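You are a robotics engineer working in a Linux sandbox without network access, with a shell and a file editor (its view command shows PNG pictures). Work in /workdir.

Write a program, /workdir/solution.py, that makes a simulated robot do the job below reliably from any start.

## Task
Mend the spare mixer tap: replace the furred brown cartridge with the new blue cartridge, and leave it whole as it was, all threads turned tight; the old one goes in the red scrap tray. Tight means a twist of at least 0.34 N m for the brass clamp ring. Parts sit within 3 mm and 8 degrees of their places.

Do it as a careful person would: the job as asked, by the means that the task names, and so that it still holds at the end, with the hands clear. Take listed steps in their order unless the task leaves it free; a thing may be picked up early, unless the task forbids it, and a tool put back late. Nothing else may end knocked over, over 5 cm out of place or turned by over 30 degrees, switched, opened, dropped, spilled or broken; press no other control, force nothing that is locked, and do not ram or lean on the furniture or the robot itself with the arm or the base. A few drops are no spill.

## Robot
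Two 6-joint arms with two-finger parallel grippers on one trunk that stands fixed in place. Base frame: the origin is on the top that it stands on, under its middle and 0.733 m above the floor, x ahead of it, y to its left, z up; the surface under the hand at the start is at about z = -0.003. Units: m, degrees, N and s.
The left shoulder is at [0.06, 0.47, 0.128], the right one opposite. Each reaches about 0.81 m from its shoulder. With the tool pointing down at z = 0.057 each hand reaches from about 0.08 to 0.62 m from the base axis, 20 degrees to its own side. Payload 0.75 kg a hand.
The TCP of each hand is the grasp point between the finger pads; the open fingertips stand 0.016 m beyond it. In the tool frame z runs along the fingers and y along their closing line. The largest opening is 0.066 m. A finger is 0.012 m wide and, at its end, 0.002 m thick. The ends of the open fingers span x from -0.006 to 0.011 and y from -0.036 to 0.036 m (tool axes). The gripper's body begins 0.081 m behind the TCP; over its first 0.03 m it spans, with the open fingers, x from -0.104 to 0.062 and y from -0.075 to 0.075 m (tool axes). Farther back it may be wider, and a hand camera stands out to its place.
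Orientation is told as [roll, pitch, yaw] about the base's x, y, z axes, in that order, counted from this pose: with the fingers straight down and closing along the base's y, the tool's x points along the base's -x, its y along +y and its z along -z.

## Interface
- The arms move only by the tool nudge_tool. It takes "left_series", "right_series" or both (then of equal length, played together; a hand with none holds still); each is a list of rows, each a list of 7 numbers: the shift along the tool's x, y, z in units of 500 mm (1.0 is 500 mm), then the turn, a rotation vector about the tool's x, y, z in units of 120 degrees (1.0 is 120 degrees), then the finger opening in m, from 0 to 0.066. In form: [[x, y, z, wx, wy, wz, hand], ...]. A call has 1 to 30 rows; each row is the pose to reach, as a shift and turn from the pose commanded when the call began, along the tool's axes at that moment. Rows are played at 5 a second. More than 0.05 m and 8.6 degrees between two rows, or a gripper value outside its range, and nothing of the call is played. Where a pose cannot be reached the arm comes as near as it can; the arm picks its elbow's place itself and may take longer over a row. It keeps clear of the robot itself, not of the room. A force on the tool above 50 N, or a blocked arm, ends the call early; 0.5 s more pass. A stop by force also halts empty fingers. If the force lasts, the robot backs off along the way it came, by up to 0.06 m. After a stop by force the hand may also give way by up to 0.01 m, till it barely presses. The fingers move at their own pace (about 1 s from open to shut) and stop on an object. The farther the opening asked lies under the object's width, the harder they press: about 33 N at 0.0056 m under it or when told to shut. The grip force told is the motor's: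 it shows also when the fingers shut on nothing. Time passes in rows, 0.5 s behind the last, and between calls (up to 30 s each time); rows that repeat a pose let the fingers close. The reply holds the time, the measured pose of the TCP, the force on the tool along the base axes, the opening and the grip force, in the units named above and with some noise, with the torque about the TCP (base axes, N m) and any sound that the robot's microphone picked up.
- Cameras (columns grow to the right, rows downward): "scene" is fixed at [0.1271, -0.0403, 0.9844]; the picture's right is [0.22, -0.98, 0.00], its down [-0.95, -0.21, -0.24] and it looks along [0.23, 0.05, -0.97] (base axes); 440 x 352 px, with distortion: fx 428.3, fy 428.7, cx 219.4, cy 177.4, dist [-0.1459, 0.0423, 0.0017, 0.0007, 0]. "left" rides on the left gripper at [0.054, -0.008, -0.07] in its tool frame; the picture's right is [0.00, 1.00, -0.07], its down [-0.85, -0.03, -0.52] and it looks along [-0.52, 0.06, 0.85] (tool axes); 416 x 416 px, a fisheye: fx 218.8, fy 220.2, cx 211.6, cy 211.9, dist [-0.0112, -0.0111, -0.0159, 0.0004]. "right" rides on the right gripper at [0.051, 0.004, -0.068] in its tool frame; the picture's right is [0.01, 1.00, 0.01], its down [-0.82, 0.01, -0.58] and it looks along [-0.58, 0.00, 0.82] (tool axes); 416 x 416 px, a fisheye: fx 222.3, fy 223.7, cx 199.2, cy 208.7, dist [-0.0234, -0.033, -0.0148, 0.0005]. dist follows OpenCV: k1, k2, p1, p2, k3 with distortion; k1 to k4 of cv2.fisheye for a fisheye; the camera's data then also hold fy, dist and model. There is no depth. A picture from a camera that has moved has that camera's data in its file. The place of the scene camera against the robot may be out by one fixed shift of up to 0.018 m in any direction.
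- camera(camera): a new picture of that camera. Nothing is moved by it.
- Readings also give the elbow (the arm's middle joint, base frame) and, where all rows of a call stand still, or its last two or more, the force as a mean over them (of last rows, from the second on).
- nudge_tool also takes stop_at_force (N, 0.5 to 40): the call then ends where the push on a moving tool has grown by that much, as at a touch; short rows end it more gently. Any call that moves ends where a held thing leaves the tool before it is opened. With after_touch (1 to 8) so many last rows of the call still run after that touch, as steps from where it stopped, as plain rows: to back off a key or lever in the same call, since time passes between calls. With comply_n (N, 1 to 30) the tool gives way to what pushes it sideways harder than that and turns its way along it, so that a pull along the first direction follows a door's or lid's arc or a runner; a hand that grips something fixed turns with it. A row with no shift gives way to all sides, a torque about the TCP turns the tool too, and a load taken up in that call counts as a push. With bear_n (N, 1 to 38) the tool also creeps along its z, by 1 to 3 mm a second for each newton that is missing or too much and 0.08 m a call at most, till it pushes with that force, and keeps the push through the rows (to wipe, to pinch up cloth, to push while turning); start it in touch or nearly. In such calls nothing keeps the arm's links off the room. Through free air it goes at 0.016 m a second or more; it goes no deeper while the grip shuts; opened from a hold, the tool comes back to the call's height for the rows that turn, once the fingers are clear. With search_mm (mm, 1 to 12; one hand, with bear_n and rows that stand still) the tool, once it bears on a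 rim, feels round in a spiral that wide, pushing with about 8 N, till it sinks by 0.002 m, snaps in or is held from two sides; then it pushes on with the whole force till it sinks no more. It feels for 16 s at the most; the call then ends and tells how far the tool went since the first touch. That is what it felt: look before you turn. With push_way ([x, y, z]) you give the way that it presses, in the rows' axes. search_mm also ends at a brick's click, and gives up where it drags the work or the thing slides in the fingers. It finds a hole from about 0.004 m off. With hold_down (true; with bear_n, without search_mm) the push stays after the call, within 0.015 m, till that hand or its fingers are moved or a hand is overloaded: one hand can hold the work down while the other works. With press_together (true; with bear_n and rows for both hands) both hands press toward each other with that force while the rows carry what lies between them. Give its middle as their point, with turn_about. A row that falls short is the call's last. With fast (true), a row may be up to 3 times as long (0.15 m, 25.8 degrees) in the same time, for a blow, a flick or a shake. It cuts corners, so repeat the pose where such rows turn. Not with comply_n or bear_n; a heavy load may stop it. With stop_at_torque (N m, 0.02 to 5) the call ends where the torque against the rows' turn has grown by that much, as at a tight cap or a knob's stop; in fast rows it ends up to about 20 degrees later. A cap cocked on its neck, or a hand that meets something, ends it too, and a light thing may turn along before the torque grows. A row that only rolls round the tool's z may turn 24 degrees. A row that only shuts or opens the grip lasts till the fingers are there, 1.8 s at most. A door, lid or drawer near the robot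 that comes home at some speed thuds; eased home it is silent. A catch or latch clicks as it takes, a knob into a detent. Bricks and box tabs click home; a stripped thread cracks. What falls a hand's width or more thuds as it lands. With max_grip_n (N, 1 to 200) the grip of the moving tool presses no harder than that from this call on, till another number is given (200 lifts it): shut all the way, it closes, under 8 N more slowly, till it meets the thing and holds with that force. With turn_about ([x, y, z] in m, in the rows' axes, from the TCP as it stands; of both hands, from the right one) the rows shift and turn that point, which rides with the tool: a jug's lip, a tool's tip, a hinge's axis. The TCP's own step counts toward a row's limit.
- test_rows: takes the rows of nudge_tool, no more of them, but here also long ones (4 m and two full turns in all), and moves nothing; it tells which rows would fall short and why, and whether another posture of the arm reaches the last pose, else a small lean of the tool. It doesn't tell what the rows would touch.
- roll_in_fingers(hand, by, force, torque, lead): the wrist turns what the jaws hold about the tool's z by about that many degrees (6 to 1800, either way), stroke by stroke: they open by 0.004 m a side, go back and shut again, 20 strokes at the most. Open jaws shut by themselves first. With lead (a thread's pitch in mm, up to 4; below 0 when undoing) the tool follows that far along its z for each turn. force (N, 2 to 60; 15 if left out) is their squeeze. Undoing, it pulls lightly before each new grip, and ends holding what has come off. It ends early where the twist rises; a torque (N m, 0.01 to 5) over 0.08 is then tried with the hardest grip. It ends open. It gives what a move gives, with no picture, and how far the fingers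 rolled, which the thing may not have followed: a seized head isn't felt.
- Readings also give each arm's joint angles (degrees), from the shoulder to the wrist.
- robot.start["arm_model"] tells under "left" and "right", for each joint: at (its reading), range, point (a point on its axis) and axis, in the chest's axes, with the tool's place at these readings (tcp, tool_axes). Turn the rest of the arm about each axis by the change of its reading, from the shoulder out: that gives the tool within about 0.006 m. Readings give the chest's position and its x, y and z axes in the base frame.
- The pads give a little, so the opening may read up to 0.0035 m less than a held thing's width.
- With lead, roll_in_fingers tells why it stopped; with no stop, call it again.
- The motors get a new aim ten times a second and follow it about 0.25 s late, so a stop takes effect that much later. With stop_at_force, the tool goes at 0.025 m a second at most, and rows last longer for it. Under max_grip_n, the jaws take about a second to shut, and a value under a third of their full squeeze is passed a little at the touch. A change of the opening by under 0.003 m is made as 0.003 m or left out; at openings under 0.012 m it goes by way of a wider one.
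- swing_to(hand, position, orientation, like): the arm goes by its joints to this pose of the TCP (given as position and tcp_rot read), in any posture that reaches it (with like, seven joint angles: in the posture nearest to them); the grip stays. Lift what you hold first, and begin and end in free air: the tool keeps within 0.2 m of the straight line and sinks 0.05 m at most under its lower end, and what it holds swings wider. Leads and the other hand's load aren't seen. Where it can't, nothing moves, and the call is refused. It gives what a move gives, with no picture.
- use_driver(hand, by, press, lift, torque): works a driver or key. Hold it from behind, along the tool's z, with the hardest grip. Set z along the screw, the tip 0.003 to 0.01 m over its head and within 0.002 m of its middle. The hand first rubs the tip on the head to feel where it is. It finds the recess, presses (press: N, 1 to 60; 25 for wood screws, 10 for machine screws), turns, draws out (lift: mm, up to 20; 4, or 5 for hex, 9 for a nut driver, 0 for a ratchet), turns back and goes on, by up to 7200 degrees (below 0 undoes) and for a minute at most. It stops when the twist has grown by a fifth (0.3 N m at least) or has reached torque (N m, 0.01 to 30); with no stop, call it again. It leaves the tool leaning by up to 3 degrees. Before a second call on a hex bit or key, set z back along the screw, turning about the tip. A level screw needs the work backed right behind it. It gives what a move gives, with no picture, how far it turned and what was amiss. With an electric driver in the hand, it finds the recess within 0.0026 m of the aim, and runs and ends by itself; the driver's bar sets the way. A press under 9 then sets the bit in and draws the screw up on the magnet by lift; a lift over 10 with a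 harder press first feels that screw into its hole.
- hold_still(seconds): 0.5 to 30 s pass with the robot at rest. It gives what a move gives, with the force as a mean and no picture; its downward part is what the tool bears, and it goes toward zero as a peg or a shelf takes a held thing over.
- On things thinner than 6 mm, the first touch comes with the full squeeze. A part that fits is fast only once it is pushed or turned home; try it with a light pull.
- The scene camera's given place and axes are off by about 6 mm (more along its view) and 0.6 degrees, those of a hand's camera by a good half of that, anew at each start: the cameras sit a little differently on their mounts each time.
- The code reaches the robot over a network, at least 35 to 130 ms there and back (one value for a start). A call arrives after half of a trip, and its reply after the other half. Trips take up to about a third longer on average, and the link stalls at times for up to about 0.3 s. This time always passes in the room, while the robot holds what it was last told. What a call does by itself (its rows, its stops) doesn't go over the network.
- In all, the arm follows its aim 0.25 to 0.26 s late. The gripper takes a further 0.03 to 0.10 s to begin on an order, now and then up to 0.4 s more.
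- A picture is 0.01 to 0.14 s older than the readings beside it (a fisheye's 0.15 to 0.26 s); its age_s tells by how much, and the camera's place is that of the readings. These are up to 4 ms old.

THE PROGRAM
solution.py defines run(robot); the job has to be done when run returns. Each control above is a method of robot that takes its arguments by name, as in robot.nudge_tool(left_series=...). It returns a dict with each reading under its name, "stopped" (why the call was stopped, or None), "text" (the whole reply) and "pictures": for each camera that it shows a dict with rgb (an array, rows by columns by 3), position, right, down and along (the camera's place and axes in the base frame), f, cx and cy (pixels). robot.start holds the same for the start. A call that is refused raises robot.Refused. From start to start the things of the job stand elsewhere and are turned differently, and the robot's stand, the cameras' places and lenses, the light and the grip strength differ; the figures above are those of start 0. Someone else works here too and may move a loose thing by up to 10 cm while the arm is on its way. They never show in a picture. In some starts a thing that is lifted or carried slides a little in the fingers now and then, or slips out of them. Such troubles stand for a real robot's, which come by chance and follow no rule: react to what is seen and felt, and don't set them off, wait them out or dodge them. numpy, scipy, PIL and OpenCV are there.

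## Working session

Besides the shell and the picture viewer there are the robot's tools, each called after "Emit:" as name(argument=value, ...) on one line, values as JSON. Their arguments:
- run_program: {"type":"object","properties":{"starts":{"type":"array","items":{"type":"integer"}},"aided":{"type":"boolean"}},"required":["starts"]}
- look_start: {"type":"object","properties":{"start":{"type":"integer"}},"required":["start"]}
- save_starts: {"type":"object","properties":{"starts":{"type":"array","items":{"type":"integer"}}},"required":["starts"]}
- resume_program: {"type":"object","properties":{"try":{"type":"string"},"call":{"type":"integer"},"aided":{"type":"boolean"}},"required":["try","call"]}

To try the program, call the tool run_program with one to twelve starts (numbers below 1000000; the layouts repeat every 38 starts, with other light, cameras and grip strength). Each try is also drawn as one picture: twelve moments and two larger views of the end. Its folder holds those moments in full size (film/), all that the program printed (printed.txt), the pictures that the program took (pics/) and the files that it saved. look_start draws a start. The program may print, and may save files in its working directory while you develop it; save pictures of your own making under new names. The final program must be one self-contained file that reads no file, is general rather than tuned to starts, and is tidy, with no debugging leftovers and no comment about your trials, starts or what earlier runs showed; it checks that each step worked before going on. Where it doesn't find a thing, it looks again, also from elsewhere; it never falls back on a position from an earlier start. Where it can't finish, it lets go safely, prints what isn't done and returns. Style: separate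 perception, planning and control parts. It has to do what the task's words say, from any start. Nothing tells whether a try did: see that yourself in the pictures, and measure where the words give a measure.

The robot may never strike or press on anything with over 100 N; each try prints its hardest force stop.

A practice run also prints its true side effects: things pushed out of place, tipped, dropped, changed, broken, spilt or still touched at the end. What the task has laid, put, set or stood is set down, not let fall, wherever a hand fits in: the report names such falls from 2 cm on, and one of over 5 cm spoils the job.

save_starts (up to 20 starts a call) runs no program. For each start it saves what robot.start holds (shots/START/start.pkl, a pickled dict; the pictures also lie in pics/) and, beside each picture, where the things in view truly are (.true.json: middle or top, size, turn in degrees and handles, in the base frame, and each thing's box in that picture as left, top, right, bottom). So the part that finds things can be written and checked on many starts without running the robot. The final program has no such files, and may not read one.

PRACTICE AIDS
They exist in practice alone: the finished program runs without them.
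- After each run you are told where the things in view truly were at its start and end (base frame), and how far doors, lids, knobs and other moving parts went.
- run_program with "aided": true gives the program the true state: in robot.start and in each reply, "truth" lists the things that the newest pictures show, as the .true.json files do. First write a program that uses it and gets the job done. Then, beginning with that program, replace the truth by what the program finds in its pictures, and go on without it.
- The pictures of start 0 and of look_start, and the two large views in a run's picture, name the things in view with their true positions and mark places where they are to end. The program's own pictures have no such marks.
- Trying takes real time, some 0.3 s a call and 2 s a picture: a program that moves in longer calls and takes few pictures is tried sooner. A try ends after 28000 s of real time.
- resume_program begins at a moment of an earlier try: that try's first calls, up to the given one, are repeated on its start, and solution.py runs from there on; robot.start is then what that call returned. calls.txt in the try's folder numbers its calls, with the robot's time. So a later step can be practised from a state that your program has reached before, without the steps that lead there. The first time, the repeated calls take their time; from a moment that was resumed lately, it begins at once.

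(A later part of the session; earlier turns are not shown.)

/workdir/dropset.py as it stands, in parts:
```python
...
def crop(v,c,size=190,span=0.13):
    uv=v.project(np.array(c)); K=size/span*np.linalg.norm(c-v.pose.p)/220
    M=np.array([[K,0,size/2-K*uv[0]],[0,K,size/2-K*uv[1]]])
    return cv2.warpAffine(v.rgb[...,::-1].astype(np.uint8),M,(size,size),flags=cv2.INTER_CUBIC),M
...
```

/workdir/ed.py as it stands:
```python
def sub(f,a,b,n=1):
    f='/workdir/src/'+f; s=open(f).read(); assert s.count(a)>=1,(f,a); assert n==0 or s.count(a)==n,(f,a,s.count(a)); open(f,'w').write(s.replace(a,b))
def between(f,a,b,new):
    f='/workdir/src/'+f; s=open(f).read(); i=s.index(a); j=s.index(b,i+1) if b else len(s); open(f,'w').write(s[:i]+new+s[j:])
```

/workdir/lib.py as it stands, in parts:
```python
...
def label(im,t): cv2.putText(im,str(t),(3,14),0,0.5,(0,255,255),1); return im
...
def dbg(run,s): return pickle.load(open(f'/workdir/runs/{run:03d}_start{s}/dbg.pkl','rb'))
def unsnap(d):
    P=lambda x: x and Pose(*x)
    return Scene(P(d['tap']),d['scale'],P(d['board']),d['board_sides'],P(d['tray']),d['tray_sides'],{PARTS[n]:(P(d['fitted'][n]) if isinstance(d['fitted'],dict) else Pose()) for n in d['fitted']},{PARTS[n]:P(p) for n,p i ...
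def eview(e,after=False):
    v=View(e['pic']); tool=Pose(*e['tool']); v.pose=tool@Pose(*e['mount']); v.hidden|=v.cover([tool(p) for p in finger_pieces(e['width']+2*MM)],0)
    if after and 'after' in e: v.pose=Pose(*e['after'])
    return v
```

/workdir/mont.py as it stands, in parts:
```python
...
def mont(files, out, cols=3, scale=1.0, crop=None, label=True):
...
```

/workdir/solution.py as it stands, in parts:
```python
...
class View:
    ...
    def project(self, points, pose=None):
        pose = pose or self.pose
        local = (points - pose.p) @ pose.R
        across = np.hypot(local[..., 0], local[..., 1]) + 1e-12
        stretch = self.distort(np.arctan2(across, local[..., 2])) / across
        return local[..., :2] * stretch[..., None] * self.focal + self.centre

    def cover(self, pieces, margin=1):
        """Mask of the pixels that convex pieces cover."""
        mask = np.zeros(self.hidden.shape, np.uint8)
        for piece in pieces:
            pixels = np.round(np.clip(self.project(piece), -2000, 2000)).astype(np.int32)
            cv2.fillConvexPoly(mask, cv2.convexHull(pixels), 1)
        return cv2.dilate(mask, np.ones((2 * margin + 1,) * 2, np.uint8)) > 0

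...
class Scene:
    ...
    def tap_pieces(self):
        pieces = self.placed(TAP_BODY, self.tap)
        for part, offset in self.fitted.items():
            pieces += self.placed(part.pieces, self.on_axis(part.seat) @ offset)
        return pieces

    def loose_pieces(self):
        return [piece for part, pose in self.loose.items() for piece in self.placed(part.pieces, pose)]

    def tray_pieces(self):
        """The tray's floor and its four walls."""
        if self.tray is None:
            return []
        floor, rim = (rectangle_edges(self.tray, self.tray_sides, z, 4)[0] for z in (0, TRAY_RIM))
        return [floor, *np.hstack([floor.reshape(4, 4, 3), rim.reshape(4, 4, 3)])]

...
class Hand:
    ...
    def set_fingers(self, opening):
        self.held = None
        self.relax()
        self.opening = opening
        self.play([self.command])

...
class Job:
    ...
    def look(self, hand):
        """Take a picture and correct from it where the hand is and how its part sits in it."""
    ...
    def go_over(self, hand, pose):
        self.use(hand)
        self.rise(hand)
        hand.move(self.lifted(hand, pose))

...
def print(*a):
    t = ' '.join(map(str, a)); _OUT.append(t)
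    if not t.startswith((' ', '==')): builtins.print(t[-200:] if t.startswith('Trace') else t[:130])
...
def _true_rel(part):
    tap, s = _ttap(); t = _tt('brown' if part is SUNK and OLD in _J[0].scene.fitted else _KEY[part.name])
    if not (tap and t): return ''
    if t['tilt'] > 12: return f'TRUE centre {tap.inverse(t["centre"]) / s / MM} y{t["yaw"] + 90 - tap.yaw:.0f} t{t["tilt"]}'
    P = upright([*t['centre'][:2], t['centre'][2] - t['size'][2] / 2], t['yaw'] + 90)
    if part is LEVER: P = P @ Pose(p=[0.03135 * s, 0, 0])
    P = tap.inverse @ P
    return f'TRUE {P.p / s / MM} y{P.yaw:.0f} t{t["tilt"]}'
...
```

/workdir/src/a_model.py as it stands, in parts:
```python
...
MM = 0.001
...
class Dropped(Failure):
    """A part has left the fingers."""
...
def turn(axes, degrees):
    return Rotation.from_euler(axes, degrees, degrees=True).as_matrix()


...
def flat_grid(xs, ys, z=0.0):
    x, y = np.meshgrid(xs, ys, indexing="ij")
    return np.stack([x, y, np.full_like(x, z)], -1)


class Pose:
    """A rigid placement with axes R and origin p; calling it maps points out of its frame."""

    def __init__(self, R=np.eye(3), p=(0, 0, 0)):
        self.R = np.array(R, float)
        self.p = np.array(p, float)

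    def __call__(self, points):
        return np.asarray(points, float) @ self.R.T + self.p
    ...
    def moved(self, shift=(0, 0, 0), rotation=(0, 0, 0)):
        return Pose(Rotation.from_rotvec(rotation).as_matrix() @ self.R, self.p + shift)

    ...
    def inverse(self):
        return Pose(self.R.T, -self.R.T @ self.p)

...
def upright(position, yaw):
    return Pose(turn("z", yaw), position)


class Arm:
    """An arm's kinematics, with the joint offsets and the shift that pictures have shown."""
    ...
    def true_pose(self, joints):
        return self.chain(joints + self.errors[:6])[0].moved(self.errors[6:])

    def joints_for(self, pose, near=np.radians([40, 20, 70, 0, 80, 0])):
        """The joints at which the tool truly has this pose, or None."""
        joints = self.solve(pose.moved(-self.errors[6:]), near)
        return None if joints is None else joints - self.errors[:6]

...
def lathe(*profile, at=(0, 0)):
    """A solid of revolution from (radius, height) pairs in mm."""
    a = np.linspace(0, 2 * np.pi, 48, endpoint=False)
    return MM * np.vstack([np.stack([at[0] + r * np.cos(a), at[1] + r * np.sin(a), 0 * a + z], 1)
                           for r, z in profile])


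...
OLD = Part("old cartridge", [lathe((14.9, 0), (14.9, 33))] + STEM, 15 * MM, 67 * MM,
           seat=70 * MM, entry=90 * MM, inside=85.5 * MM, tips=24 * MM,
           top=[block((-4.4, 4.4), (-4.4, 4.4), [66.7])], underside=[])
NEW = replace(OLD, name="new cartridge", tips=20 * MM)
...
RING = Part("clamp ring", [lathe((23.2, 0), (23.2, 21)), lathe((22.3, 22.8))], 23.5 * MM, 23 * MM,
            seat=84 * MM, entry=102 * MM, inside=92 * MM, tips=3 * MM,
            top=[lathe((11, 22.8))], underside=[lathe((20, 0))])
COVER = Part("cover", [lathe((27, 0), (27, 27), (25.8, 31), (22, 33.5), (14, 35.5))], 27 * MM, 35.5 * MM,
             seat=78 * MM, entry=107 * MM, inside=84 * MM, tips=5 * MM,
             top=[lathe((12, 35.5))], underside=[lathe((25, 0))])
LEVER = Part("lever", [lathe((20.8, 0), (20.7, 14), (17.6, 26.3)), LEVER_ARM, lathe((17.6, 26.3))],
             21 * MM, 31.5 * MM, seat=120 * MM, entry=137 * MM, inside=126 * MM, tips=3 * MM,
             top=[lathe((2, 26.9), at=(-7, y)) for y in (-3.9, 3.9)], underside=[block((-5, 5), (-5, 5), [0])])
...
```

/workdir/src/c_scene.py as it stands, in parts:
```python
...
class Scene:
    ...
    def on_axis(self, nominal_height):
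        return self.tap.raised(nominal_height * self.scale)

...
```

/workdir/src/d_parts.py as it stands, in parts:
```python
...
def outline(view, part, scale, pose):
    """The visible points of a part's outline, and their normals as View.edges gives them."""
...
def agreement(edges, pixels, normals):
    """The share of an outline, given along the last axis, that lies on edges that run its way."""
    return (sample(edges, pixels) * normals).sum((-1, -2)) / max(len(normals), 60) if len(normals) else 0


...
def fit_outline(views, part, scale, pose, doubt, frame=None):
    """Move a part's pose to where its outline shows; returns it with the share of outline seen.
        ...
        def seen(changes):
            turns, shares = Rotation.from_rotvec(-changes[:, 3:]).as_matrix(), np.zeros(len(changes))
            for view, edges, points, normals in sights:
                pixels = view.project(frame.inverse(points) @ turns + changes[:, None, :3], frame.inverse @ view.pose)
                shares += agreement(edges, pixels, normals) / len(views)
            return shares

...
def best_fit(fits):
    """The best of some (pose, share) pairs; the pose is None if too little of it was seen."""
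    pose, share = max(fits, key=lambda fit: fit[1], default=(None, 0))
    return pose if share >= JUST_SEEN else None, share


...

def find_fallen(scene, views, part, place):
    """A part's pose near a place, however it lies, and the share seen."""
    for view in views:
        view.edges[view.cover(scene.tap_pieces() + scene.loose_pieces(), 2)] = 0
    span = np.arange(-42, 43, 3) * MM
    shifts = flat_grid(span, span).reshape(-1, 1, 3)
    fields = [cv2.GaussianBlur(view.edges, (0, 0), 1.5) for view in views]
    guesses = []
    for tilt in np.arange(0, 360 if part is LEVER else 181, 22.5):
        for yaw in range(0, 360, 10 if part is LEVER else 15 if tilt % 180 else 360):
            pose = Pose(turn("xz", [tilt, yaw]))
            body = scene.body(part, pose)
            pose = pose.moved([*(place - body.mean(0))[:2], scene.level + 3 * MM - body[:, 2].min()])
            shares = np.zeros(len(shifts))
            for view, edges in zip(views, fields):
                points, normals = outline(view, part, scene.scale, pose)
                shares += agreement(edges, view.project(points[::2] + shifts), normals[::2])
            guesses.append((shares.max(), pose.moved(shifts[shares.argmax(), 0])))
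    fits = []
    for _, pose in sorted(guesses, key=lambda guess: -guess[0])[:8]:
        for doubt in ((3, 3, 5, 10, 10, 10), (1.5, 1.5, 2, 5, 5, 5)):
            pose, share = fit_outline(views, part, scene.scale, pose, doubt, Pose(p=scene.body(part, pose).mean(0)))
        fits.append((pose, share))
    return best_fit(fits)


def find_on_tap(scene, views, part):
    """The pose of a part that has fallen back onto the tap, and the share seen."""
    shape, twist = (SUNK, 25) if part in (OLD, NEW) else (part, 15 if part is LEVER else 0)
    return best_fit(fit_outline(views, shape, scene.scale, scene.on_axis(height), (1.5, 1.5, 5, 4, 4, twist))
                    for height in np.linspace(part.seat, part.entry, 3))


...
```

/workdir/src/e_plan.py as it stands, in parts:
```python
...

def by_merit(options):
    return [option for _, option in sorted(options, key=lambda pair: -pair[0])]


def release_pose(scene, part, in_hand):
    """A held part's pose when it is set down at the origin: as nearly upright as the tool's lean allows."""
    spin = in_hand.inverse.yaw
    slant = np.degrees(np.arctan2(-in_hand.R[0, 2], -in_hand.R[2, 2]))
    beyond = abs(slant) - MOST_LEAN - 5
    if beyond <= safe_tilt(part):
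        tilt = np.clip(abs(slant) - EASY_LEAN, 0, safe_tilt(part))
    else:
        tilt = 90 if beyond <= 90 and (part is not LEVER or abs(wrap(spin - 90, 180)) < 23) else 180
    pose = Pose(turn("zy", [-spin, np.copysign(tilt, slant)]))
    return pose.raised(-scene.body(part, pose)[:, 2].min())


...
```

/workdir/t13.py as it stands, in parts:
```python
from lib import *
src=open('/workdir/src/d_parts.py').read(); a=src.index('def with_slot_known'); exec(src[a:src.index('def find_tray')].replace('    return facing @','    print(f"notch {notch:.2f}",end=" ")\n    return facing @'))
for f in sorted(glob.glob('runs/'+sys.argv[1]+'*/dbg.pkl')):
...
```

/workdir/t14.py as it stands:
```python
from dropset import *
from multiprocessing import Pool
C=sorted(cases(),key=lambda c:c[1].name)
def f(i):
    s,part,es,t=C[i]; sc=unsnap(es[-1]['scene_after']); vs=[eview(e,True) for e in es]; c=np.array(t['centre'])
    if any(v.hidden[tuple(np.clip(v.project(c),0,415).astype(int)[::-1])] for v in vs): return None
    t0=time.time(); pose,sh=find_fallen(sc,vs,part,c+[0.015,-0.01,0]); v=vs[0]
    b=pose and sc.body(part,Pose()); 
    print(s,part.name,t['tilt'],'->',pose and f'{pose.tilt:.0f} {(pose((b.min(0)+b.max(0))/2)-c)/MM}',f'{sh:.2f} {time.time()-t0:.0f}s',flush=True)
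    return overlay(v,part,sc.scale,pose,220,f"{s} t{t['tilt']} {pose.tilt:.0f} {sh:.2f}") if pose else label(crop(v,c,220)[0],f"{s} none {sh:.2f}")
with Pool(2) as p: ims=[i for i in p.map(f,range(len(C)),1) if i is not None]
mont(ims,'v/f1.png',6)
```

View /workdir/v/f1.png

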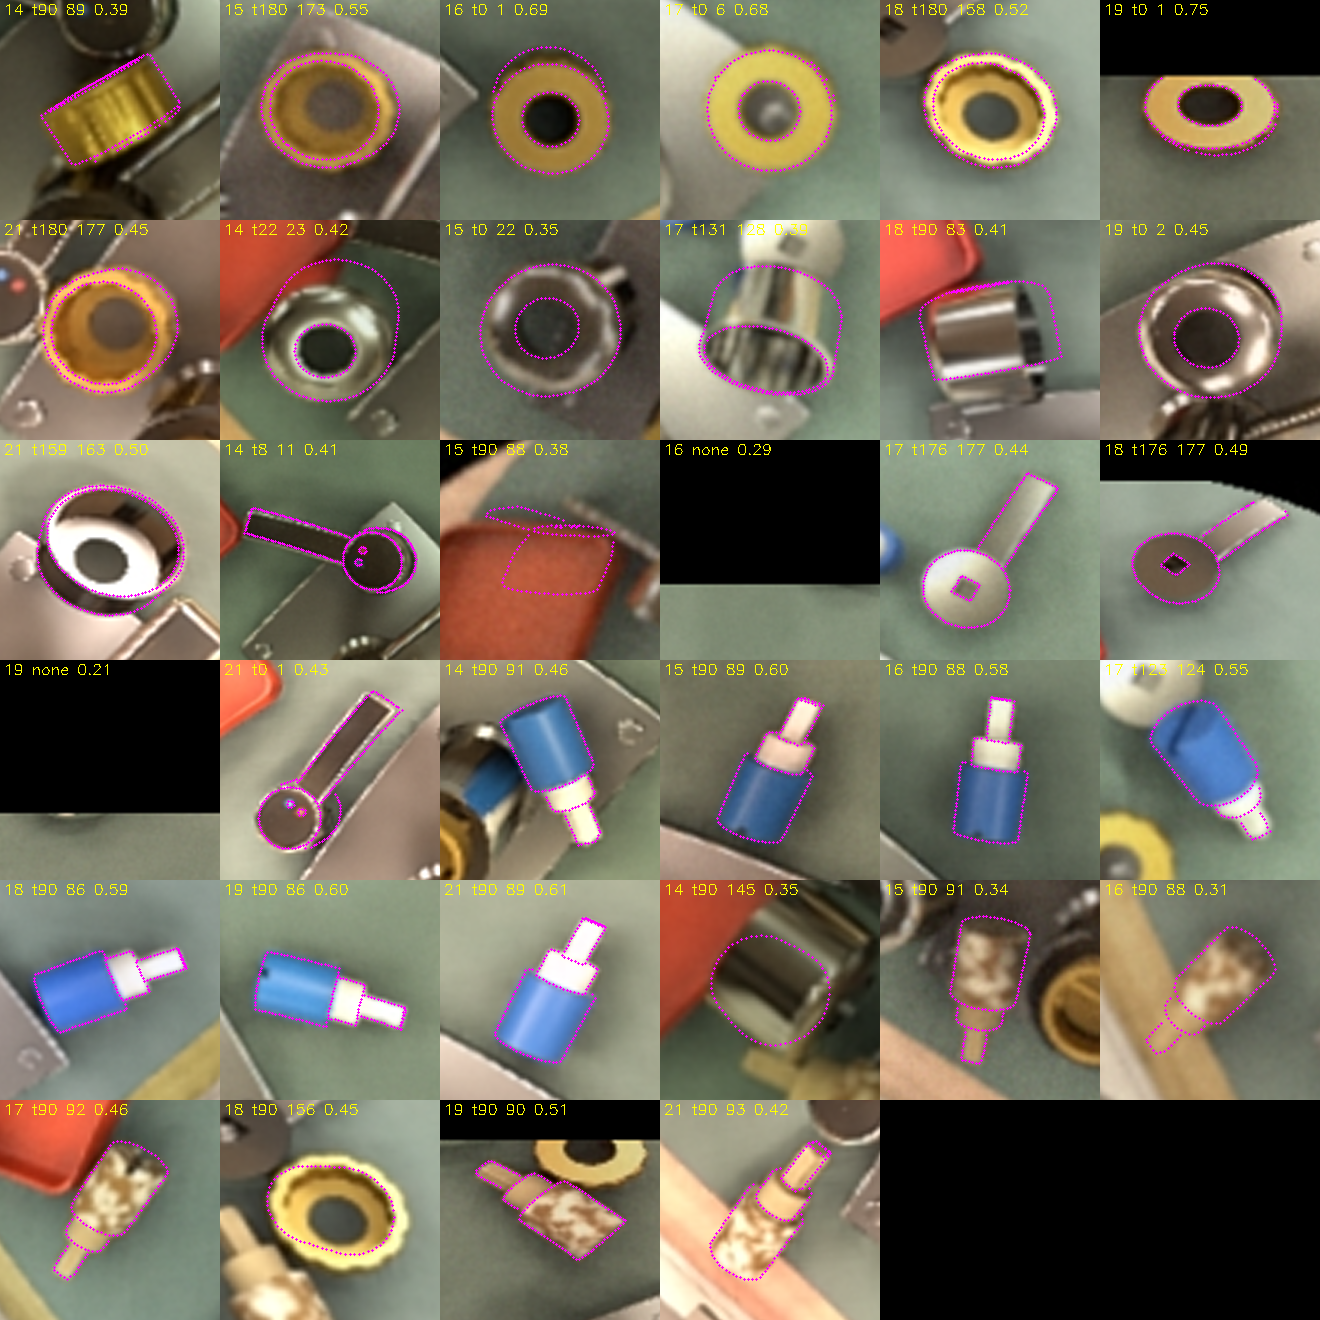

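```bash
cd /workdir && python - <<'E'
from ed import *
between('d_parts.py','def find_fallen(','def find_on_tap(','''def find_fallen(scene, views, part, place):
    """A part's pose near a place, lying flat on any side or propped up, and the share seen."""
    for view in views:
        view.edges[view.cover(scene.tap_pieces() + scene.loose_pieces() + scene.tray_pieces()[1:], 2)] = 0
    fields = [cv2.GaussianBlur(view.edges, (0, 0), 1.5) for view in views]
    span = np.arange(-42, 43, 3) * MM
    shifts = flat_grid(span, span).reshape(-1, 1, 3)

    def scan(tilt, yaw):
        pose = Pose(turn("xz", [tilt, yaw]))
        body = scene.body(part, pose)
        pose = pose.moved([*(place - body.mean(0))[:2], scene.level + 4 * MM - body[:, 2].min()])
        shares = np.zeros(len(shifts))
        for view, edges in zip(views, fields):
            points, normals = outline(view, part, scene.scale, pose)
            shares += agreement(edges, view.project(points[::2] + shifts), normals[::2])
        return shares.max(), pose.moved(shifts[shares.argmax(), 0])

    fits = []
    for flat, rock, odds in ((True, 2, 1), (False, 10, 0.88)):
        tilts = [tilt for tilt in np.arange(0, {LEVER: 360, RING: 181, COVER: 181}.get(part, 136), 22.5)
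                 if (tilt % 90 == 0) == flat]
        guesses = [scan(tilt, yaw) for tilt in tilts for yaw in range(0, 360, 12 if tilt % 180 or part is LEVER else 360)]
        for pose in by_merit(guesses)[:5]:
            for shift in (3, 1.5):
                pose, share = fit_outline(views, part, scene.scale, pose, (shift, shift, 1.5 * shift, rock, rock, 8),
                                          Pose(p=scene.body(part, pose).mean(0)))
            fits.append((pose, share * odds))
    return best_fit(fits)


''')
between('e_plan.py','def by_merit(','def release_pose(','')
sub('a_model.py','''class Pose:''','''def by_merit(options):
    """The things in a list of (merit, thing) pairs, the best first."""
    return [thing for _, thing in sorted(options, key=lambda option: -option[0])]


class Pose:''')
sub('a_model.py','underside=[lathe((20, 0))]','underside=[lathe((19.5, 0))]')
E
cat > dev/x6.py <<'E'
import os
_rng = np.random.default_rng(int.from_bytes(os.urandom(4), 'big'))
_TODROP = {LEVER, COVER, RING, OLD, NEW}
_ONAXIS = 0.4
def _dropper(name):
    f = getattr(Job, name)
    def g(j, h, *a):
        sc, part = j.scene, h.held
        if part not in _TODROP: return f(j, h, *a)
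        _TODROP.discard(part)
        d, a = _rng.uniform(12, 105) * MM * (_rng.uniform() > _ONAXIS), np.radians(_rng.uniform(60, 135)) * h.outward
        P = upright(sc.tap([d * np.cos(a), d * np.sin(a), 0 if d else part.seat]), h.pose.yaw - h.in_hand.inverse.yaw)
        j.go_over(h, P @ h.in_hand.inverse); j.look(h); before = _true_rel(part)
        h.set_fingers(h.width + 6 * MM); h.robot.hold_still(seconds=2)
        r = h.robot.r.camera(camera='scene'); _T.update({t['name']: t for t in r.get('truth') or [] if 'centre' in t})
        print(' X', part.name, before, '->', _true_rel(part))
        raise Dropped(part.name + ' let fall')
    setattr(Job, name, g)
for _n in ('park', 'scrap', 'fit'): _dropper(_n)
E
OMP_NUM_THREADS=1 OPENBLAS_NUM_THREADS=1 python t14.py | grep -v "new cart"; ./mk.sh d "take off the cover"; cat dev/x6.py >> solution.py
```

```text
14 clamp ring 90 -> 89 [-0.2  -0.2  -5.77] 0.39 5s
15 clamp ring 180 -> 176 [-1.45  0.75 -3.67] 0.56 5s
16 clamp ring 0 -> 1 [ 4.02  2.07 -5.57] 0.68 4s
17 clamp ring 0 -> 3 [-0.98 -1.6  -3.2 ] 0.67 4s
19 clamp ring 0 -> 3 [ 0.2  -0.11 -1.56] 0.72 4s
18 clamp ring 180 -> 8 [ 1.1   2.97 -2.79] 0.51 4s
21 clamp ring 180 -> 179 [ 4.31 -4.11 -6.97] 0.46 5s
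14 cover 22 -> 25 [ 0.16 -2.78  0.93] 0.35 5s
17 cover 131 -> 128 [-1.29 -0.43  0.13] 0.34 4s
15 cover 0 -> 4 [-2.02  1.79  3.76] 0.35 4s
18 cover 90 -> 90 [-7.32 -4.28  6.9 ] 0.34 4s
19 cover 0 -> 2 [-0.16  2.18 -5.26] 0.44 4s
21 cover 159 -> 163 [ 2.63 -5.01  2.4 ] 0.44 5s
14 lever 8 -> 176 [-0.7  -0.61 -6.75] 0.38 9s
16 lever 176 -> None 0.27 3s
15 lever 90 -> None 0.27 7s
18 lever 176 -> 178 [-0.32 -0.31  2.05] 0.49 7s
17 lever 176 -> 179 [-0.87 -1.95 -0.94] 0.44 8s
19 lever 0 -> None 0.24 2s
21 lever 0 -> 0 [ 0.87 -2.69 -1.79] 0.44 8s
14 old cartridge 90 -> 91 [-0.26 -2.2  -1.97] 0.36 4s
15 old cartridge 90 -> 91 [-2.13 -1.18  2.88] 0.34 4s
16 old cartridge 90 -> 90 [ 4.47 -2.17 -7.93] 0.31 4s
17 old cartridge 90 -> 91 [ 0.44  0.15 -1.03] 0.33 4s
18 old cartridge 90 -> 90 [-3.56 -1.46  0.04] 0.42 4s
19 old cartridge 90 -> 90 [0.61 0.7  0.48] 0.50 4s
21 old cartridge 90 -> 91 [ 0.77 -2.14  1.69] 0.42 4s
```

Emit:
run_program(starts=[14,15,16,17], aided=true)

```text
start 14: the program ran to its end; ended at 1013 s after 446 calls; force stops 0; side effects: none; picture: runs/038_start14/film.png
truly, at the start (base frame, m): new blue cartridge middle [0.423, 0.055, 0.033], turned -28.0 degrees; chrome cover middle [0.328, -0.078, 0.097], turned -87.0 degrees; tap lever middle [0.296, -0.08, 0.138], turned -87.0 degrees; red scrap tray top [0.363, -0.269, 0.002], turned -96.0 degrees; red scrap tray middle [0.363, -0.269, 0.009], turned -96.0 degrees; spare mixer tap middle [0.297, -0.08, 0.045], turned -87.0 degrees; mixer work board middle [0.295, -0.062, -0.006], turned -91.0 degrees; mixer tap leaflet middle [0.59, -0.038, 0.113], turned -97.0 degrees
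truly, at the end (base frame, m): new blue cartridge middle [0.423, 0.055, 0.033], turned -28.0 degrees; chrome cover middle [0.327, -0.078, 0.097], turned -87.0 degrees; tap lever middle [0.301, -0.094, 0.108], turned -72.0 degrees; red scrap tray top [0.363, -0.269, 0.002], turned -96.0 degrees; blue pyjama top middle [0.377, 0.495, 0.026], its own corners (two of the hem, then the upper outer ends) [[0.38, 0.415, -0.004], [0.374, 0.488, -0.005], [0.477, 0.542, -0.005], [0.299, 0.441, -0.005]], the middle of its top edge [0.402, 0.578, -0.001], 21% lying open; red scrap tray middle [0.363, -0.269, 0.009], turned -96.0 degrees; pyjama basket middle [0.387, 0.491, 0.032], turned -1.0 degrees; spare mixer tap middle [0.297, -0.08, 0.045], turned -87.0 degrees; mixer work board middle [0.295, -0.062, -0.006], turned -91.0 degrees
Note: lever let fall.
Stopped because the lever could not be brought to its place. Not done: take off the lever, take off the cover, undo the clamp ring

start 15: the program ran to its end; ended at 729 s after 440 calls; force stops 0; side effects: none; picture: runs/038_start15/film.png
truly, at the start (base frame, m): new blue cartridge middle [0.361, 0.101, 0.038], turned -123.0 degrees; chrome cover middle [0.397, -0.087, 0.099], turned -75.0 degrees; tap lever middle [0.367, -0.095, 0.139], turned -75.0 degrees; red scrap tray top [0.443, -0.309, 0.008], turned 100.0 degrees; red scrap tray middle [0.443, -0.309, 0.015], turned 100.0 degrees; spare mixer tap middle [0.368, -0.095, 0.049], turned -75.0 degrees; mixer work board middle [0.351, -0.08, 0.0], turned -82.0 degrees; mixer tap leaflet middle [0.64, 0.015, 0.134], turned -83.0 degrees
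truly, at the end (base frame, m): new blue cartridge middle [0.361, 0.101, 0.038], turned -123.0 degrees; brass clamp ring middle [0.397, -0.087, 0.1], turned 27.0 degrees; chrome cover middle [0.313, -0.334, 0.022], turned -88.0 degrees; tap lever middle [0.3, -0.253, 0.02], turned -91.0 degrees; furred brown cartridge middle [0.397, -0.088, 0.107], turned -75.0 degrees; red scrap tray top [0.443, -0.309, 0.008], turned 100.0 degrees; red scrap tray middle [0.443, -0.309, 0.015], turned 100.0 degrees; spare mixer tap middle [0.368, -0.095, 0.049], turned -75.0 degrees; mixer work board middle [0.351, -0.08, 0.0], turned -82.0 degrees; blue pyjama top middle [0.341, 0.482, 0.031], its own corners (two of the hem, then the upper outer ends) [[0.357, 0.405, 0.001], [0.339, 0.475, 0.001], [0.432, 0.545, 0.001], [0.273, 0.417, 0.001]], the middle of its top edge [0.352, 0.569, 0.005], 21% lying open; pyjama basket middle [0.351, 0.481, 0.039], turned 8.0 degrees
Note: lever let fall.
Note: cover let fall.

start 16: the program ran to its end; ended at 571 s after 212 calls; force stops 0; side effects: none; picture: runs/038_start16/film.png
truly, at the start (base frame, m): new blue cartridge middle [0.462, 0.153, 0.03], turned -129.0 degrees; chrome cover middle [0.355, 0.0, 0.088], turned -93.0 degrees; tap lever middle [0.326, 0.002, 0.125], turned -93.0 degrees; red scrap tray top [0.353, -0.212, 0.003], turned 88.0 degrees; spare mixer tap middle [0.327, 0.002, 0.041], turned -93.0 degrees; mixer work board middle [0.321, 0.013, -0.005], turned -102.0 degrees; red scrap tray middle [0.353, -0.212, 0.01], turned 88.0 degrees; mixer tap leaflet middle [0.589, -0.126, 0.129], turned -99.0 degrees
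truly, at the end (base frame, m): new blue cartridge middle [0.462, 0.153, 0.03], turned -129.0 degrees; chrome cover middle [0.357, 0.01, 0.088], turned -99.0 degrees; tap lever middle [0.329, 0.02, 0.126], turned -109.0 degrees; furred brown cartridge middle [0.357, 0.01, 0.095], turned -99.0 degrees; red scrap tray top [0.353, -0.212, 0.003], turned 88.0 degrees; red scrap tray middle [0.353, -0.212, 0.01], turned 88.0 degrees; pyjama basket middle [0.517, 0.539, 0.031], turned -12.0 degrees; spare mixer tap middle [0.329, 0.014, 0.041], turned -99.0 degrees; mixer tap leaflet middle [0.589, -0.126, 0.129], turned -99.0 degrees
Note: lever let fall.
Stopped because the lever lies where no hand can take it. Not done: take off the lever, take off the cover, undo the clamp ring, l

start 17: the program ran to its end; ended at 596 s after 389 calls; force stops 0; side effects: none; picture: runs/038_start17/film.png
truly, at the start (base frame, m): new blue cartridge middle [0.299, 0.148, 0.034], turned 154.0 degrees; chrome cover middle [0.338, 0.024, 0.095], turned -87.0 degrees; tap lever middle [0.307, 0.022, 0.135], turned -87.0 degrees; red scrap tray top [0.356, -0.209, 0.006], turned 23.0 degrees; red scrap tray middle [0.356, -0.209, 0.013], turned 23.0 degrees; spare mixer tap middle [0.308, 0.022, 0.046], turned -87.0 degrees; mixer work board middle [0.303, 0.03, -0.003], turned -94.0 degrees; mixer tap leaflet middle [0.581, 0.028, 0.115], turned -95.0 degrees
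truly, at the end (base frame, m): new blue cartridge middle [0.299, 0.148, 0.034], turned 154.0 degrees; brass clamp ring middle [0.338, 0.024, 0.096], turned 157.0 degrees; chrome cover middle [0.408, 0.164, 0.019], turned -8.0 degrees; tap lever middle [0.19, 0.16, 0.017], turned -91.0 degrees; furred brown cartridge middle [0.338, 0.024, 0.103], turned -90.0 degrees; red scrap tray top [0.355, -0.208, 0.006], turned 23.0 degrees; spare mixer tap middle [0.308, 0.023, 0.046], turned -87.0 degrees; mixer work board middle [0.303, 0.03, -0.003], turned -94.0 degrees; mixer tap leaflet middle [0.581, 0.028, 0.115], turned -95.0 degrees; red scrap tray middle [0.355, -0.208, 0.013], turned 23.0 degrees; pyjama basket middle [0.423, 0.578, 0.032], turned -4.0 degrees; blue pyjama top middle [0.414, 0.581, 0.028], its own corners (two of the hem, then the upper outer ends) [[0.413, 0.502, -0.003], [0.41, 0.575, -0.003], [0.516, 0.623, -0.003], [0.333, 0.532, -0.003]], the middle of its top edge [0.443, 0.664, 0.001], 21% lying open
Note: lever let fall.
Note: cover let fall.
```

```bash
cd /workdir && cat > rec.sh <<'E'
#!/bin/bash
# rec.sh RUN START [width]: the recovery lines of a debug log
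grep "^==\| X \|FALLEN\|ONTAP\|changed\|PICK\|PLACE\|grip \|still.*False\|!!\|DROP\|Stopped\|SHORT\|Trace" /workdir/runs/$(printf %03d $1)_start$2/dbg.txt | sed 's/  */ /g; s/\[ /[/g' | cut -c1-${3:-170}
E
chmod +x rec.sh; for s in 14 15 16 17; do echo "--- $s"; ./rec.sh 38 $s | head -28; done
```

```text
--- 14
== look over the work (call 0, t 0, cpu 0)
== take off the lever (call 47, t 126.3, cpu 10)
 grip lever True w42.0 ratio 0.977 [1.8 -0. 18.9] TRUE [0.1 0.1 120.1] y-0 t0
 !! call 80 t=161.9 pop 
 X lever TRUE [-1. -2.8 166. ] y-0 t5 -> TRUE centre [-33.3 -2.8 135.8] y3 t20
 ONTAP #18 lever -> None 0.15 TRUE centre [-30.6 -6.8 105.5] y-16 t80
 changed [68. 9.] [-12. -9.] [8. -337.] [82. -295.] [-115. -132.]
 FALLEN #21 lever [67.8 9.2 0. ] y-2.6 t0.0 -> None 0.26 TRUE centre [-30.6 -6.8 105.5] y-16 t80
 FALLEN #23 lever [-12.6 -9.1 0. ] y-2.6 t0.0 -> None 0.14 TRUE centre [-30.6 -6.8 105.5] y-16 t80
 FALLEN #25 lever [8. -338. 0.] y-2.6 t0.0 -> None 0.19 TRUE centre [-30.6 -6.8 105.5] y-16 t80
 FALLEN #27 lever [81.9 -296.3 0. ] y-2.7 t0.0 -> [117.6 -262.7 15.6] y50.6 t93.5 0.32 TRUE centre [-30.6 -6.8 105.5] y-16 t80
 FALLEN #29 lever [-117.2 -132.2 0. ] y-2.9 t0.0 -> [-75. -64.8 18.5] y10.8 t94.1 0.36 TRUE centre [-30.6 -6.8 105.5] y-16 t80
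 PICK right lever spin 90 slant 69 [48.2 5.4 130.6 36.7 30.4 107. ]
 still lever False [-73.9 -60. 17.3] y36.8 t96.4 TRUE centre [-30.6 -6.8 105.5] y-16 t80 0.26 0.30
 PICK right lever spin -90 slant 72 [51.3 4.5 132.7 38.6 22.7 -76.6]
 PICK right lever spin 90 slant 72 [44.6 10.1 125.8 39.5 40. 105.6]
 still lever False [-73.7 -63.1 15.2] y55.1 t97.1 TRUE centre [-30.6 -6.8 105.5] y-17 t80 0.28 0.30
 PICK right lever spin 105 slant 66 [41.5 10.3 131.2 56.9 36.2 86.1]
 PICK right lever spin 135 slant 69 [50.1 10. 127.9 34.6 29. 114.5]
 still lever False [-74.2 -53.9 0.8] y91.8 t84.1 TRUE centre [-30.6 -6.8 105.5] y-17 t80 0.27 0.28
 PICK right lever spin 135 slant 72 [51.4 10.4 126.3 28.1 30.6 122.5]
 still lever False [-74.4 -54. 1.2] y90.7 t85.1 TRUE centre [-30.6 -6.8 105.5] y-17 t80 0.28 0.29
 PICK right lever spin -45 slant 96 [56.9 22.6 104.3 6.3 60.6 -33.9]
 PICK right lever spin -45 slant 90 [53.7 21.3 107. 13.1 57.6 -41.2]
 still lever False [-70.2 -45.1 2.9] y85.4 t101.5 TRUE centre [-30.5 -4.9 105.5] y-15 t80 0.25 0.24
 FALLEN #54 lever [-71.3 -45.3 2.9] y-2.8 t0.0 -> [-72.1 -60. 13.4] y139.7 t86.3 0.33 TRUE centre [-30.5 -4.9 105.5] y-15 t80
 ONTAP #56 lever -> None 0.09 TRUE centre [-27. -13.9 106.5] y14 t82
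 changed [67. 4.] [-108. -141.] [-4. -3.] [206. -364.] [82. -292.] [158. -270.]
--- 15
== look over the work (call 0, t 0, cpu 0)
== take off the lever (call 47, t 128.1, cpu 9)
 grip lever True w40.3 ratio 0.969 [2.3 -0. 16.4] TRUE [0.1 0.3 119.6] y-0 t0
 !! call 78 t=159.7 pop 
 X lever TRUE [-1.4 -1.4 166.1] y-0 t2 -> TRUE centre [-33.7 -1.2 135.3] y-0 t15
 ONTAP #18 lever -> [1.4 1.3 123. ] y1.8 t10.1 0.39 TRUE [-2.3 -1.2 119.6] y-0 t12
 changed [-162. -258.] [-181. -354.] [41. 42.] [-119. -345.] [-240. -220.] [-176. -170.] [13. -270.]
 FALLEN #21 lever [-162.1 -258.1 0. ] y-14.5 t0.0 -> None 0.22 TRUE [-2.3 -1.2 119.6] y-0 t12
 FALLEN #23 lever [-184.1 -354. 0. ] y-14.7 t0.0 -> None 0.21 TRUE [-2.3 -1.2 119.6] y-0 t12
 FALLEN #25 lever [40.1 40.5 0. ] y-14.2 t0.0 -> None 0.26 TRUE [-2.3 -1.2 119.6] y-0 t12
 FALLEN #27 lever [-119.2 -347.5 0. ] y-14.3 t0.0 -> None 0.22 TRUE [-2.3 -1.2 119.6] y-0 t12
 FALLEN #29 lever [-238.8 -225. 0. ] y-14.0 t0.0 -> None 0.29 TRUE [-2.3 -1.2 119.6] y-0 t12
 FALLEN #31 lever [-178.5 -172.7 0. ] y-14.5 t0.0 -> [-245.8 -174.2 10.5] y64.5 t85.7 0.31 TRUE [-2.3 -1.2 119.6] y-0 t12
 FALLEN #33 lever [13.3 -273.1 0. ] y-14.2 t0.0 -> [41.1 -248.3 25.1] y-121.6 t72.1 0.32 TRUE [-2.3 -1.2 119.6] y-0 t12
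 grip lever True w40.3 ratio 0.969 [1.7 -0. 17.7] TRUE [-2.3 -1.2 119.6] y-0 t12
 PLACE [-104.6 -145.8 0. ] y-14.9 t0.0 [38.9 19. 107.4 -1.4 66.5 35.9] 2.1s
== take off the cover (call 266, t 548.2, cpu 82)
 grip cover True w52.2 ratio 0.976 [1.5 -0. 20.8] TRUE [0.1 0.2 77.2] y-0 t0
 !! call 304 t=585.3 pop 
 X cover TRUE [-2.6 -2.2 164.1] y-0 t9 -> TRUE [0.1 0.2 84.3] y1 t7
 ONTAP #47 cover -> [-0.9 -0.1 84.5] y0.2 t7.1 0.43 TRUE [0.1 0.2 84.3] y1 t7
 grip cover True w52.6 ratio 0.983 [2.2 -0. 17.9] TRUE [0.1 0.2 84.3] y1 t7
 PLACE [-143.6 -220.6 0. ] y-14.7 t0.0 [31.9 -2. 135.9 -7.1 39.6 31.3] 1.6s
--- 16
== look over the work (call 0, t 0, cpu 0)
== take off the lever (call 44, t 128.2, cpu 9)
 grip lever True w37.7 ratio 0.969 [1.4 -0. 18.7] TRUE [0. -0.1 120.4] y0 t0
 !! call 89 t=189.6 pop 
 X lever TRUE [-0. 1. 169.] y0 t3 -> TRUE [0.1 -0.6 121.5] y1 t0
 ONTAP #17 lever -> None 0.29 TRUE [-0.4 1. 121.5] y-10 t0
 changed [95. 139.] [185. 88.] [188. -79.] [-41. -52.] [81. -27.] [250. -3.] [83. 260.] [167. 180.] [-198. 124.] [-16. 251.] [-136. -1.] [5. -120.]
 FALLEN #20 lever [93.4 134.7 0. ] y8.3 t0.0 -> None 0.28 TRUE [-0.4 1. 121.5] y-10 t0
 FALLEN #22 lever [183.5 86.4 0. ] y8.6 t0.0 -> [159.1 107.9 13. ] y-16.0 t89.4 0.33 TRUE [-0.4 1. 121.5] y-10 t0
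 FALLEN #24 lever [189.4 -81.2 0. ] y8.9 t0.0 -> [191.2 -128.3 27.3] y-63.5 t87.0 0.31 TRUE [-0.4 1. 121.5] y-10 t0
 FALLEN #26 lever [-41.7 -58.7 0. ] y8.7 t0.0 -> [1.9 -55.6 27.1] y26.6 t88.4 0.37 TRUE [-0.4 1. 121.5] y-10 t0
 FALLEN #28 lever [79.9 -32.1 0. ] y8.6 t0.0 -> [43.1 -54.5 15.6] y-24.1 t86.8 0.32 TRUE [-0.4 1. 121.5] y-10 t0
 FALLEN #30 lever [249.6 -5.1 0. ] y8.7 t0.0 -> None 0.28 TRUE [-0.4 1. 121.5] y-10 t0
 FALLEN #32 lever [78.3 254.6 0. ] y8.7 t0.0 -> None 0.26 TRUE [-0.4 1. 121.5] y-10 t0
 FALLEN #34 lever [162.3 177. 0. ] y8.9 t0.0 -> [163. 220.1 13.8] y-77.1 t95.0 0.32 TRUE [-0.4 1. 121.5] y-10 t0
 PICK right lever spin -90 slant 72 [51.9 26.9 92.2 11.1 46.7 148. ]
 still lever False [5. -52. 23.6] y60.0 t87.7 TRUE [-0.4 1. 121.5] y-10 t0 0.25 0.27
Stopped because the lever lies where no hand can take it. Not done: take off the lever, take off the cover, undo the clamp ring, lay the clamp ring aside, put the old car
--- 17
== look over the work (call 0, t 0, cpu 0)
== take off the lever (call 45, t 121.1, cpu 10)
 grip lever True w40.0 ratio 0.971 [1.5 -0. 17.7] TRUE [0.1 0.1 120.8] y-0 t0
 !! call 94 t=184.1 pop 
 X lever TRUE [1.2 2. 164.6] y-0 t5 -> TRUE [0. 0.1 121.8] y2 t0
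 ONTAP #17 lever -> [0.6 0.8 120.6] y1.4 t2.1 0.35 TRUE [0. 0.1 121.8] y2 t0
 changed [194. -452.] [10. -433.]
 FALLEN #20 lever [195. -451.5 0. ] y-3.3 t0.0 -> None 0.27 TRUE [0. 0.1 121.8] y2 t0
 FALLEN #22 lever [13.2 -433.5 0. ] y-3.1 t0.0 -> None 0.24 TRUE [0. 0.1 121.8] y2 t0
 grip lever True w40.0 ratio 0.971 [1.6 0. 17.6] TRUE [0. 0.1 121.8] y2 t0
 PLACE [-113.2 145.3 0. ] y-3.9 t0.0 [61.5 12.5 116.7 1.9 52.3 60.1] 2.7s
== take off the cover (call 224, t 396.1, cpu 33)
 grip cover True w51.8 ratio 0.978 [1.9 -0. 19.6] TRUE [0.4 -0.6 78. ] y-0 t0
 !! call 277 t=443.4 pop 
 !! call 302 t=463.8 thud 
 X cover TRUE [-36. 46.2 165.7] y-1 t1 -> TRUE [-37. 46.3 12.7] y-1 t0
 ONTAP #36 cover -> None 0.25 TRUE [-37. 46.3 12.7] y-1 t0
 changed [-11. 38.] [-106. 122.] [59. 7.] [187. -458.] [-116. -88.] [6. -130.] [-63. -124.] [96. -139.]
 FALLEN #39 cover [-11.9 38.6 0. ] y-3.6 t0.0 -> [-36.2 47. 13.3] y-8.5 t0.8 0.51 TRUE [-37. 46.3 12.7] y-1 t0
 PICK left cover spin -75 slant 9 [57.2 23.6 95.6 6. 52.3 -26.7]
 grip cover True w51.4 ratio 0.970 [3.9 0. 21.3] TRUE [-37. 46.3 12.7] y-1 t0
 PLACE [78.9 139.6 0. ] y71.8 t0.0 [44.4 24.8 96.4 -9.4 52.5 49.3] 2.1s
```

View /workdir/runs/038_start14/film.png

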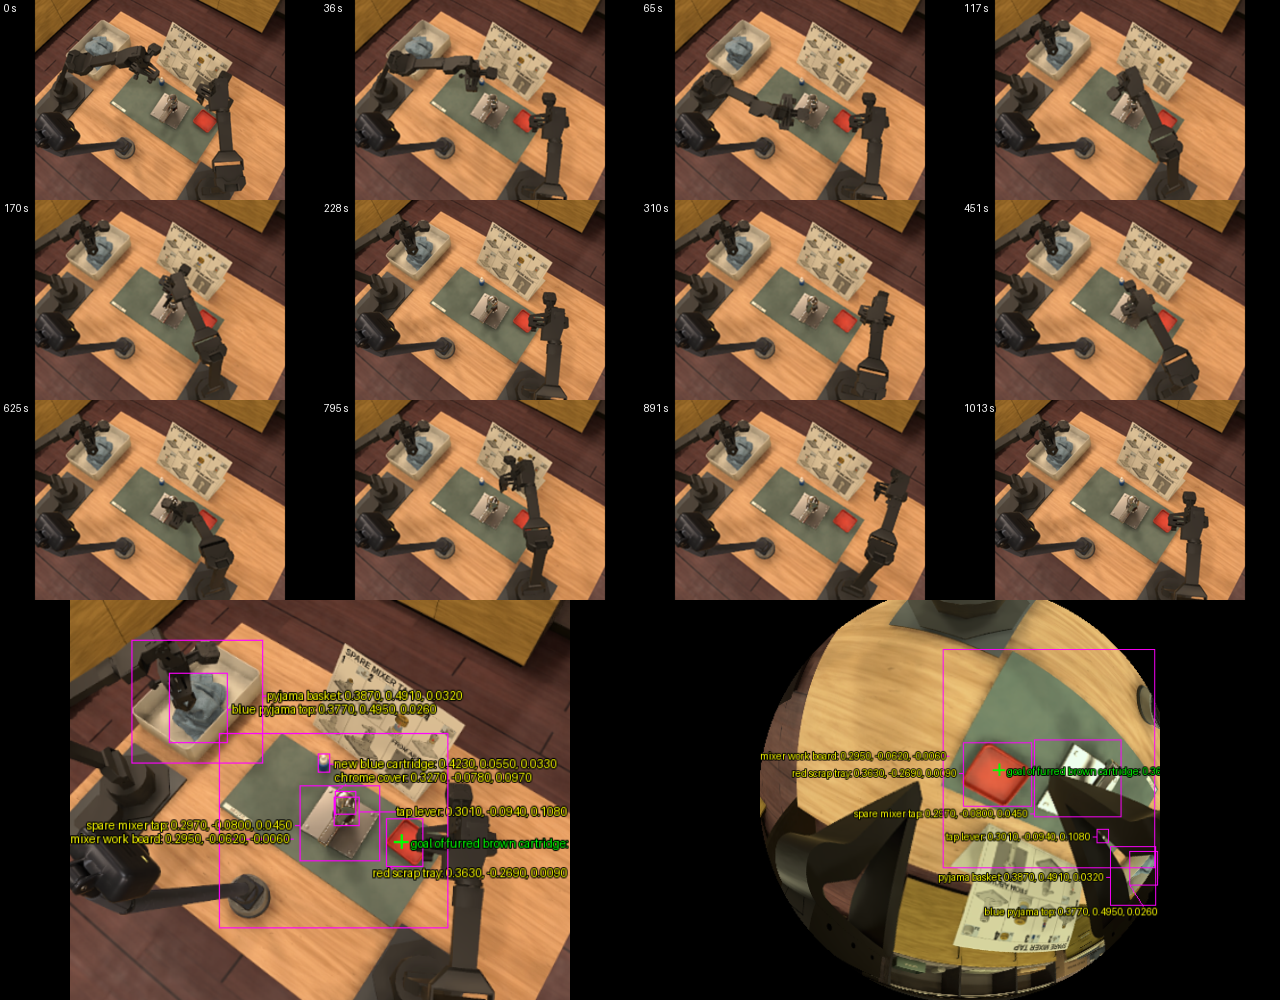

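```bash
cd /workdir && grep -A7 " X " runs/038_start16/dbg.txt | cut -c1-220; python - <<'E'
from dropset import *
ims=[]
for s in (14,15,16,17):
    L=dbg(38,s)['log']
    for i,e in enumerate(L):
        if 'search' in e and e['search'][1] is None and i<50:
            sc=unsnap(e['search'][2])
            for k in (i-1,i): ims.append(label(crop(eview(L[k],True),sc.on_axis(0.11).p,300,0.2)[0],f"{s} #{k} {e['search'][0]}"))
mont(ims,'v/f1.png',4)
E
```

```text
 X lever TRUE [ -0.   1. 169.] y0 t3 -> TRUE [  0.1  -0.6 121.5] y1 t0
Note: lever let fall.
   look#16 c116 l d[-0.9 -0.4  1.8][-0.2  0.5  0. ] tap[ 0.1 -0.1]-0.2 [110  34]/[126  34] 
   tray None [   9.9 -229.3   11.9]
   new [105.7 171.5   1.1] y-2.8 t0.0 TRUE [106.8 170.4  -0. ] y-36 t0 0.49 0.50
   look#17 c121 l d[-2.3 -6.5 -3.8][1.1 0.1 0.3] tap[-0.   2.8]-4.1 [112  58]/[115  68] 
   tray ('[  28.4 -233.9    0. ] y96.6 t0.0', array([60.1, 45.1])) [  33.5 -237.    11.9]
   ONTAP #17 lever  -> None 0.29 TRUE [ -0.4   1.  121.5] y-10 t0
```

View /workdir/v/f1.png

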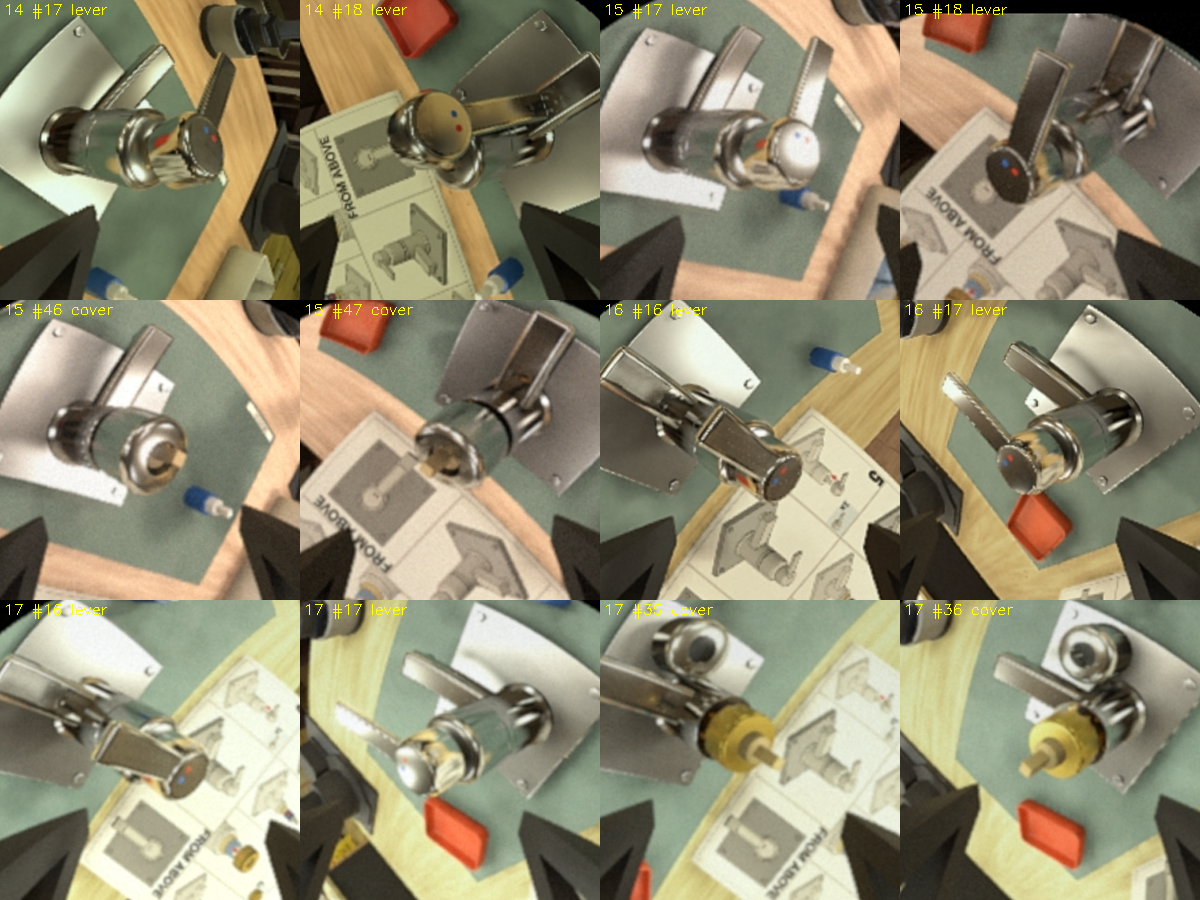

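```bash
cd /workdir && python - <<'E'
from dropset import *
d=dbg(38,16); L=d['log']; a=Arm(d['start'],'left'); q0,q1=L[16]['joints'],L[17]['joints']; print(np.degrees([q0,q1]))
p0,p1=a.true_pose(q0).p,a.true_pose(q1).p
for s in (0.2,0.35,0.5,0.65,0.8):
    b=q0+s*(q1-q0); q=a.joints_for(Pose(a.true_pose(b).R,p0+s*(p1-p0)),b); print(a.true_pose(b).p, None if q is None else np.abs(q-b).max())
ims=[]
for s in (14,15,16,17):
    P=[e['pic'] for e in dbg(38,s)['log'] if e['side']=='scene']
    before,after=P[0],P[-1] if s==17 else P[1]
    old, new = (np.log(cv2.GaussianBlur(np.float32(p["rgb"]), (0, 0), 1) + 20) for p in (before, after))
    new -= np.median(new - old, axis=(0, 1)); near=np.ones((5,5))
    ch = np.maximum(new - cv2.dilate(old, near), cv2.erode(old, near) - new).clip(0, 0.3).max(-1)
    ims+=[np.ascontiguousarray(before['rgb'][...,::-1]),np.ascontiguousarray(after['rgb'][...,::-1]),np.repeat((ch/0.3*255).astype(np.uint8)[...,None],3,2)]
mont(ims,'v/f1.png',3)
E
```

```text
[[ 79.74  39.99  47.37 -41.7   98.7   23.04]
 [ 32.24  40.57  46.77  51.58  99.18 -27.62]]
[0.31 0.01 0.15] 0.3008610103399818
[0.32 0.02 0.14] None
[0.34 0.03 0.13] None
[0.35 0.04 0.14] None
[0.37 0.05 0.16] 0.3008856833998912
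```

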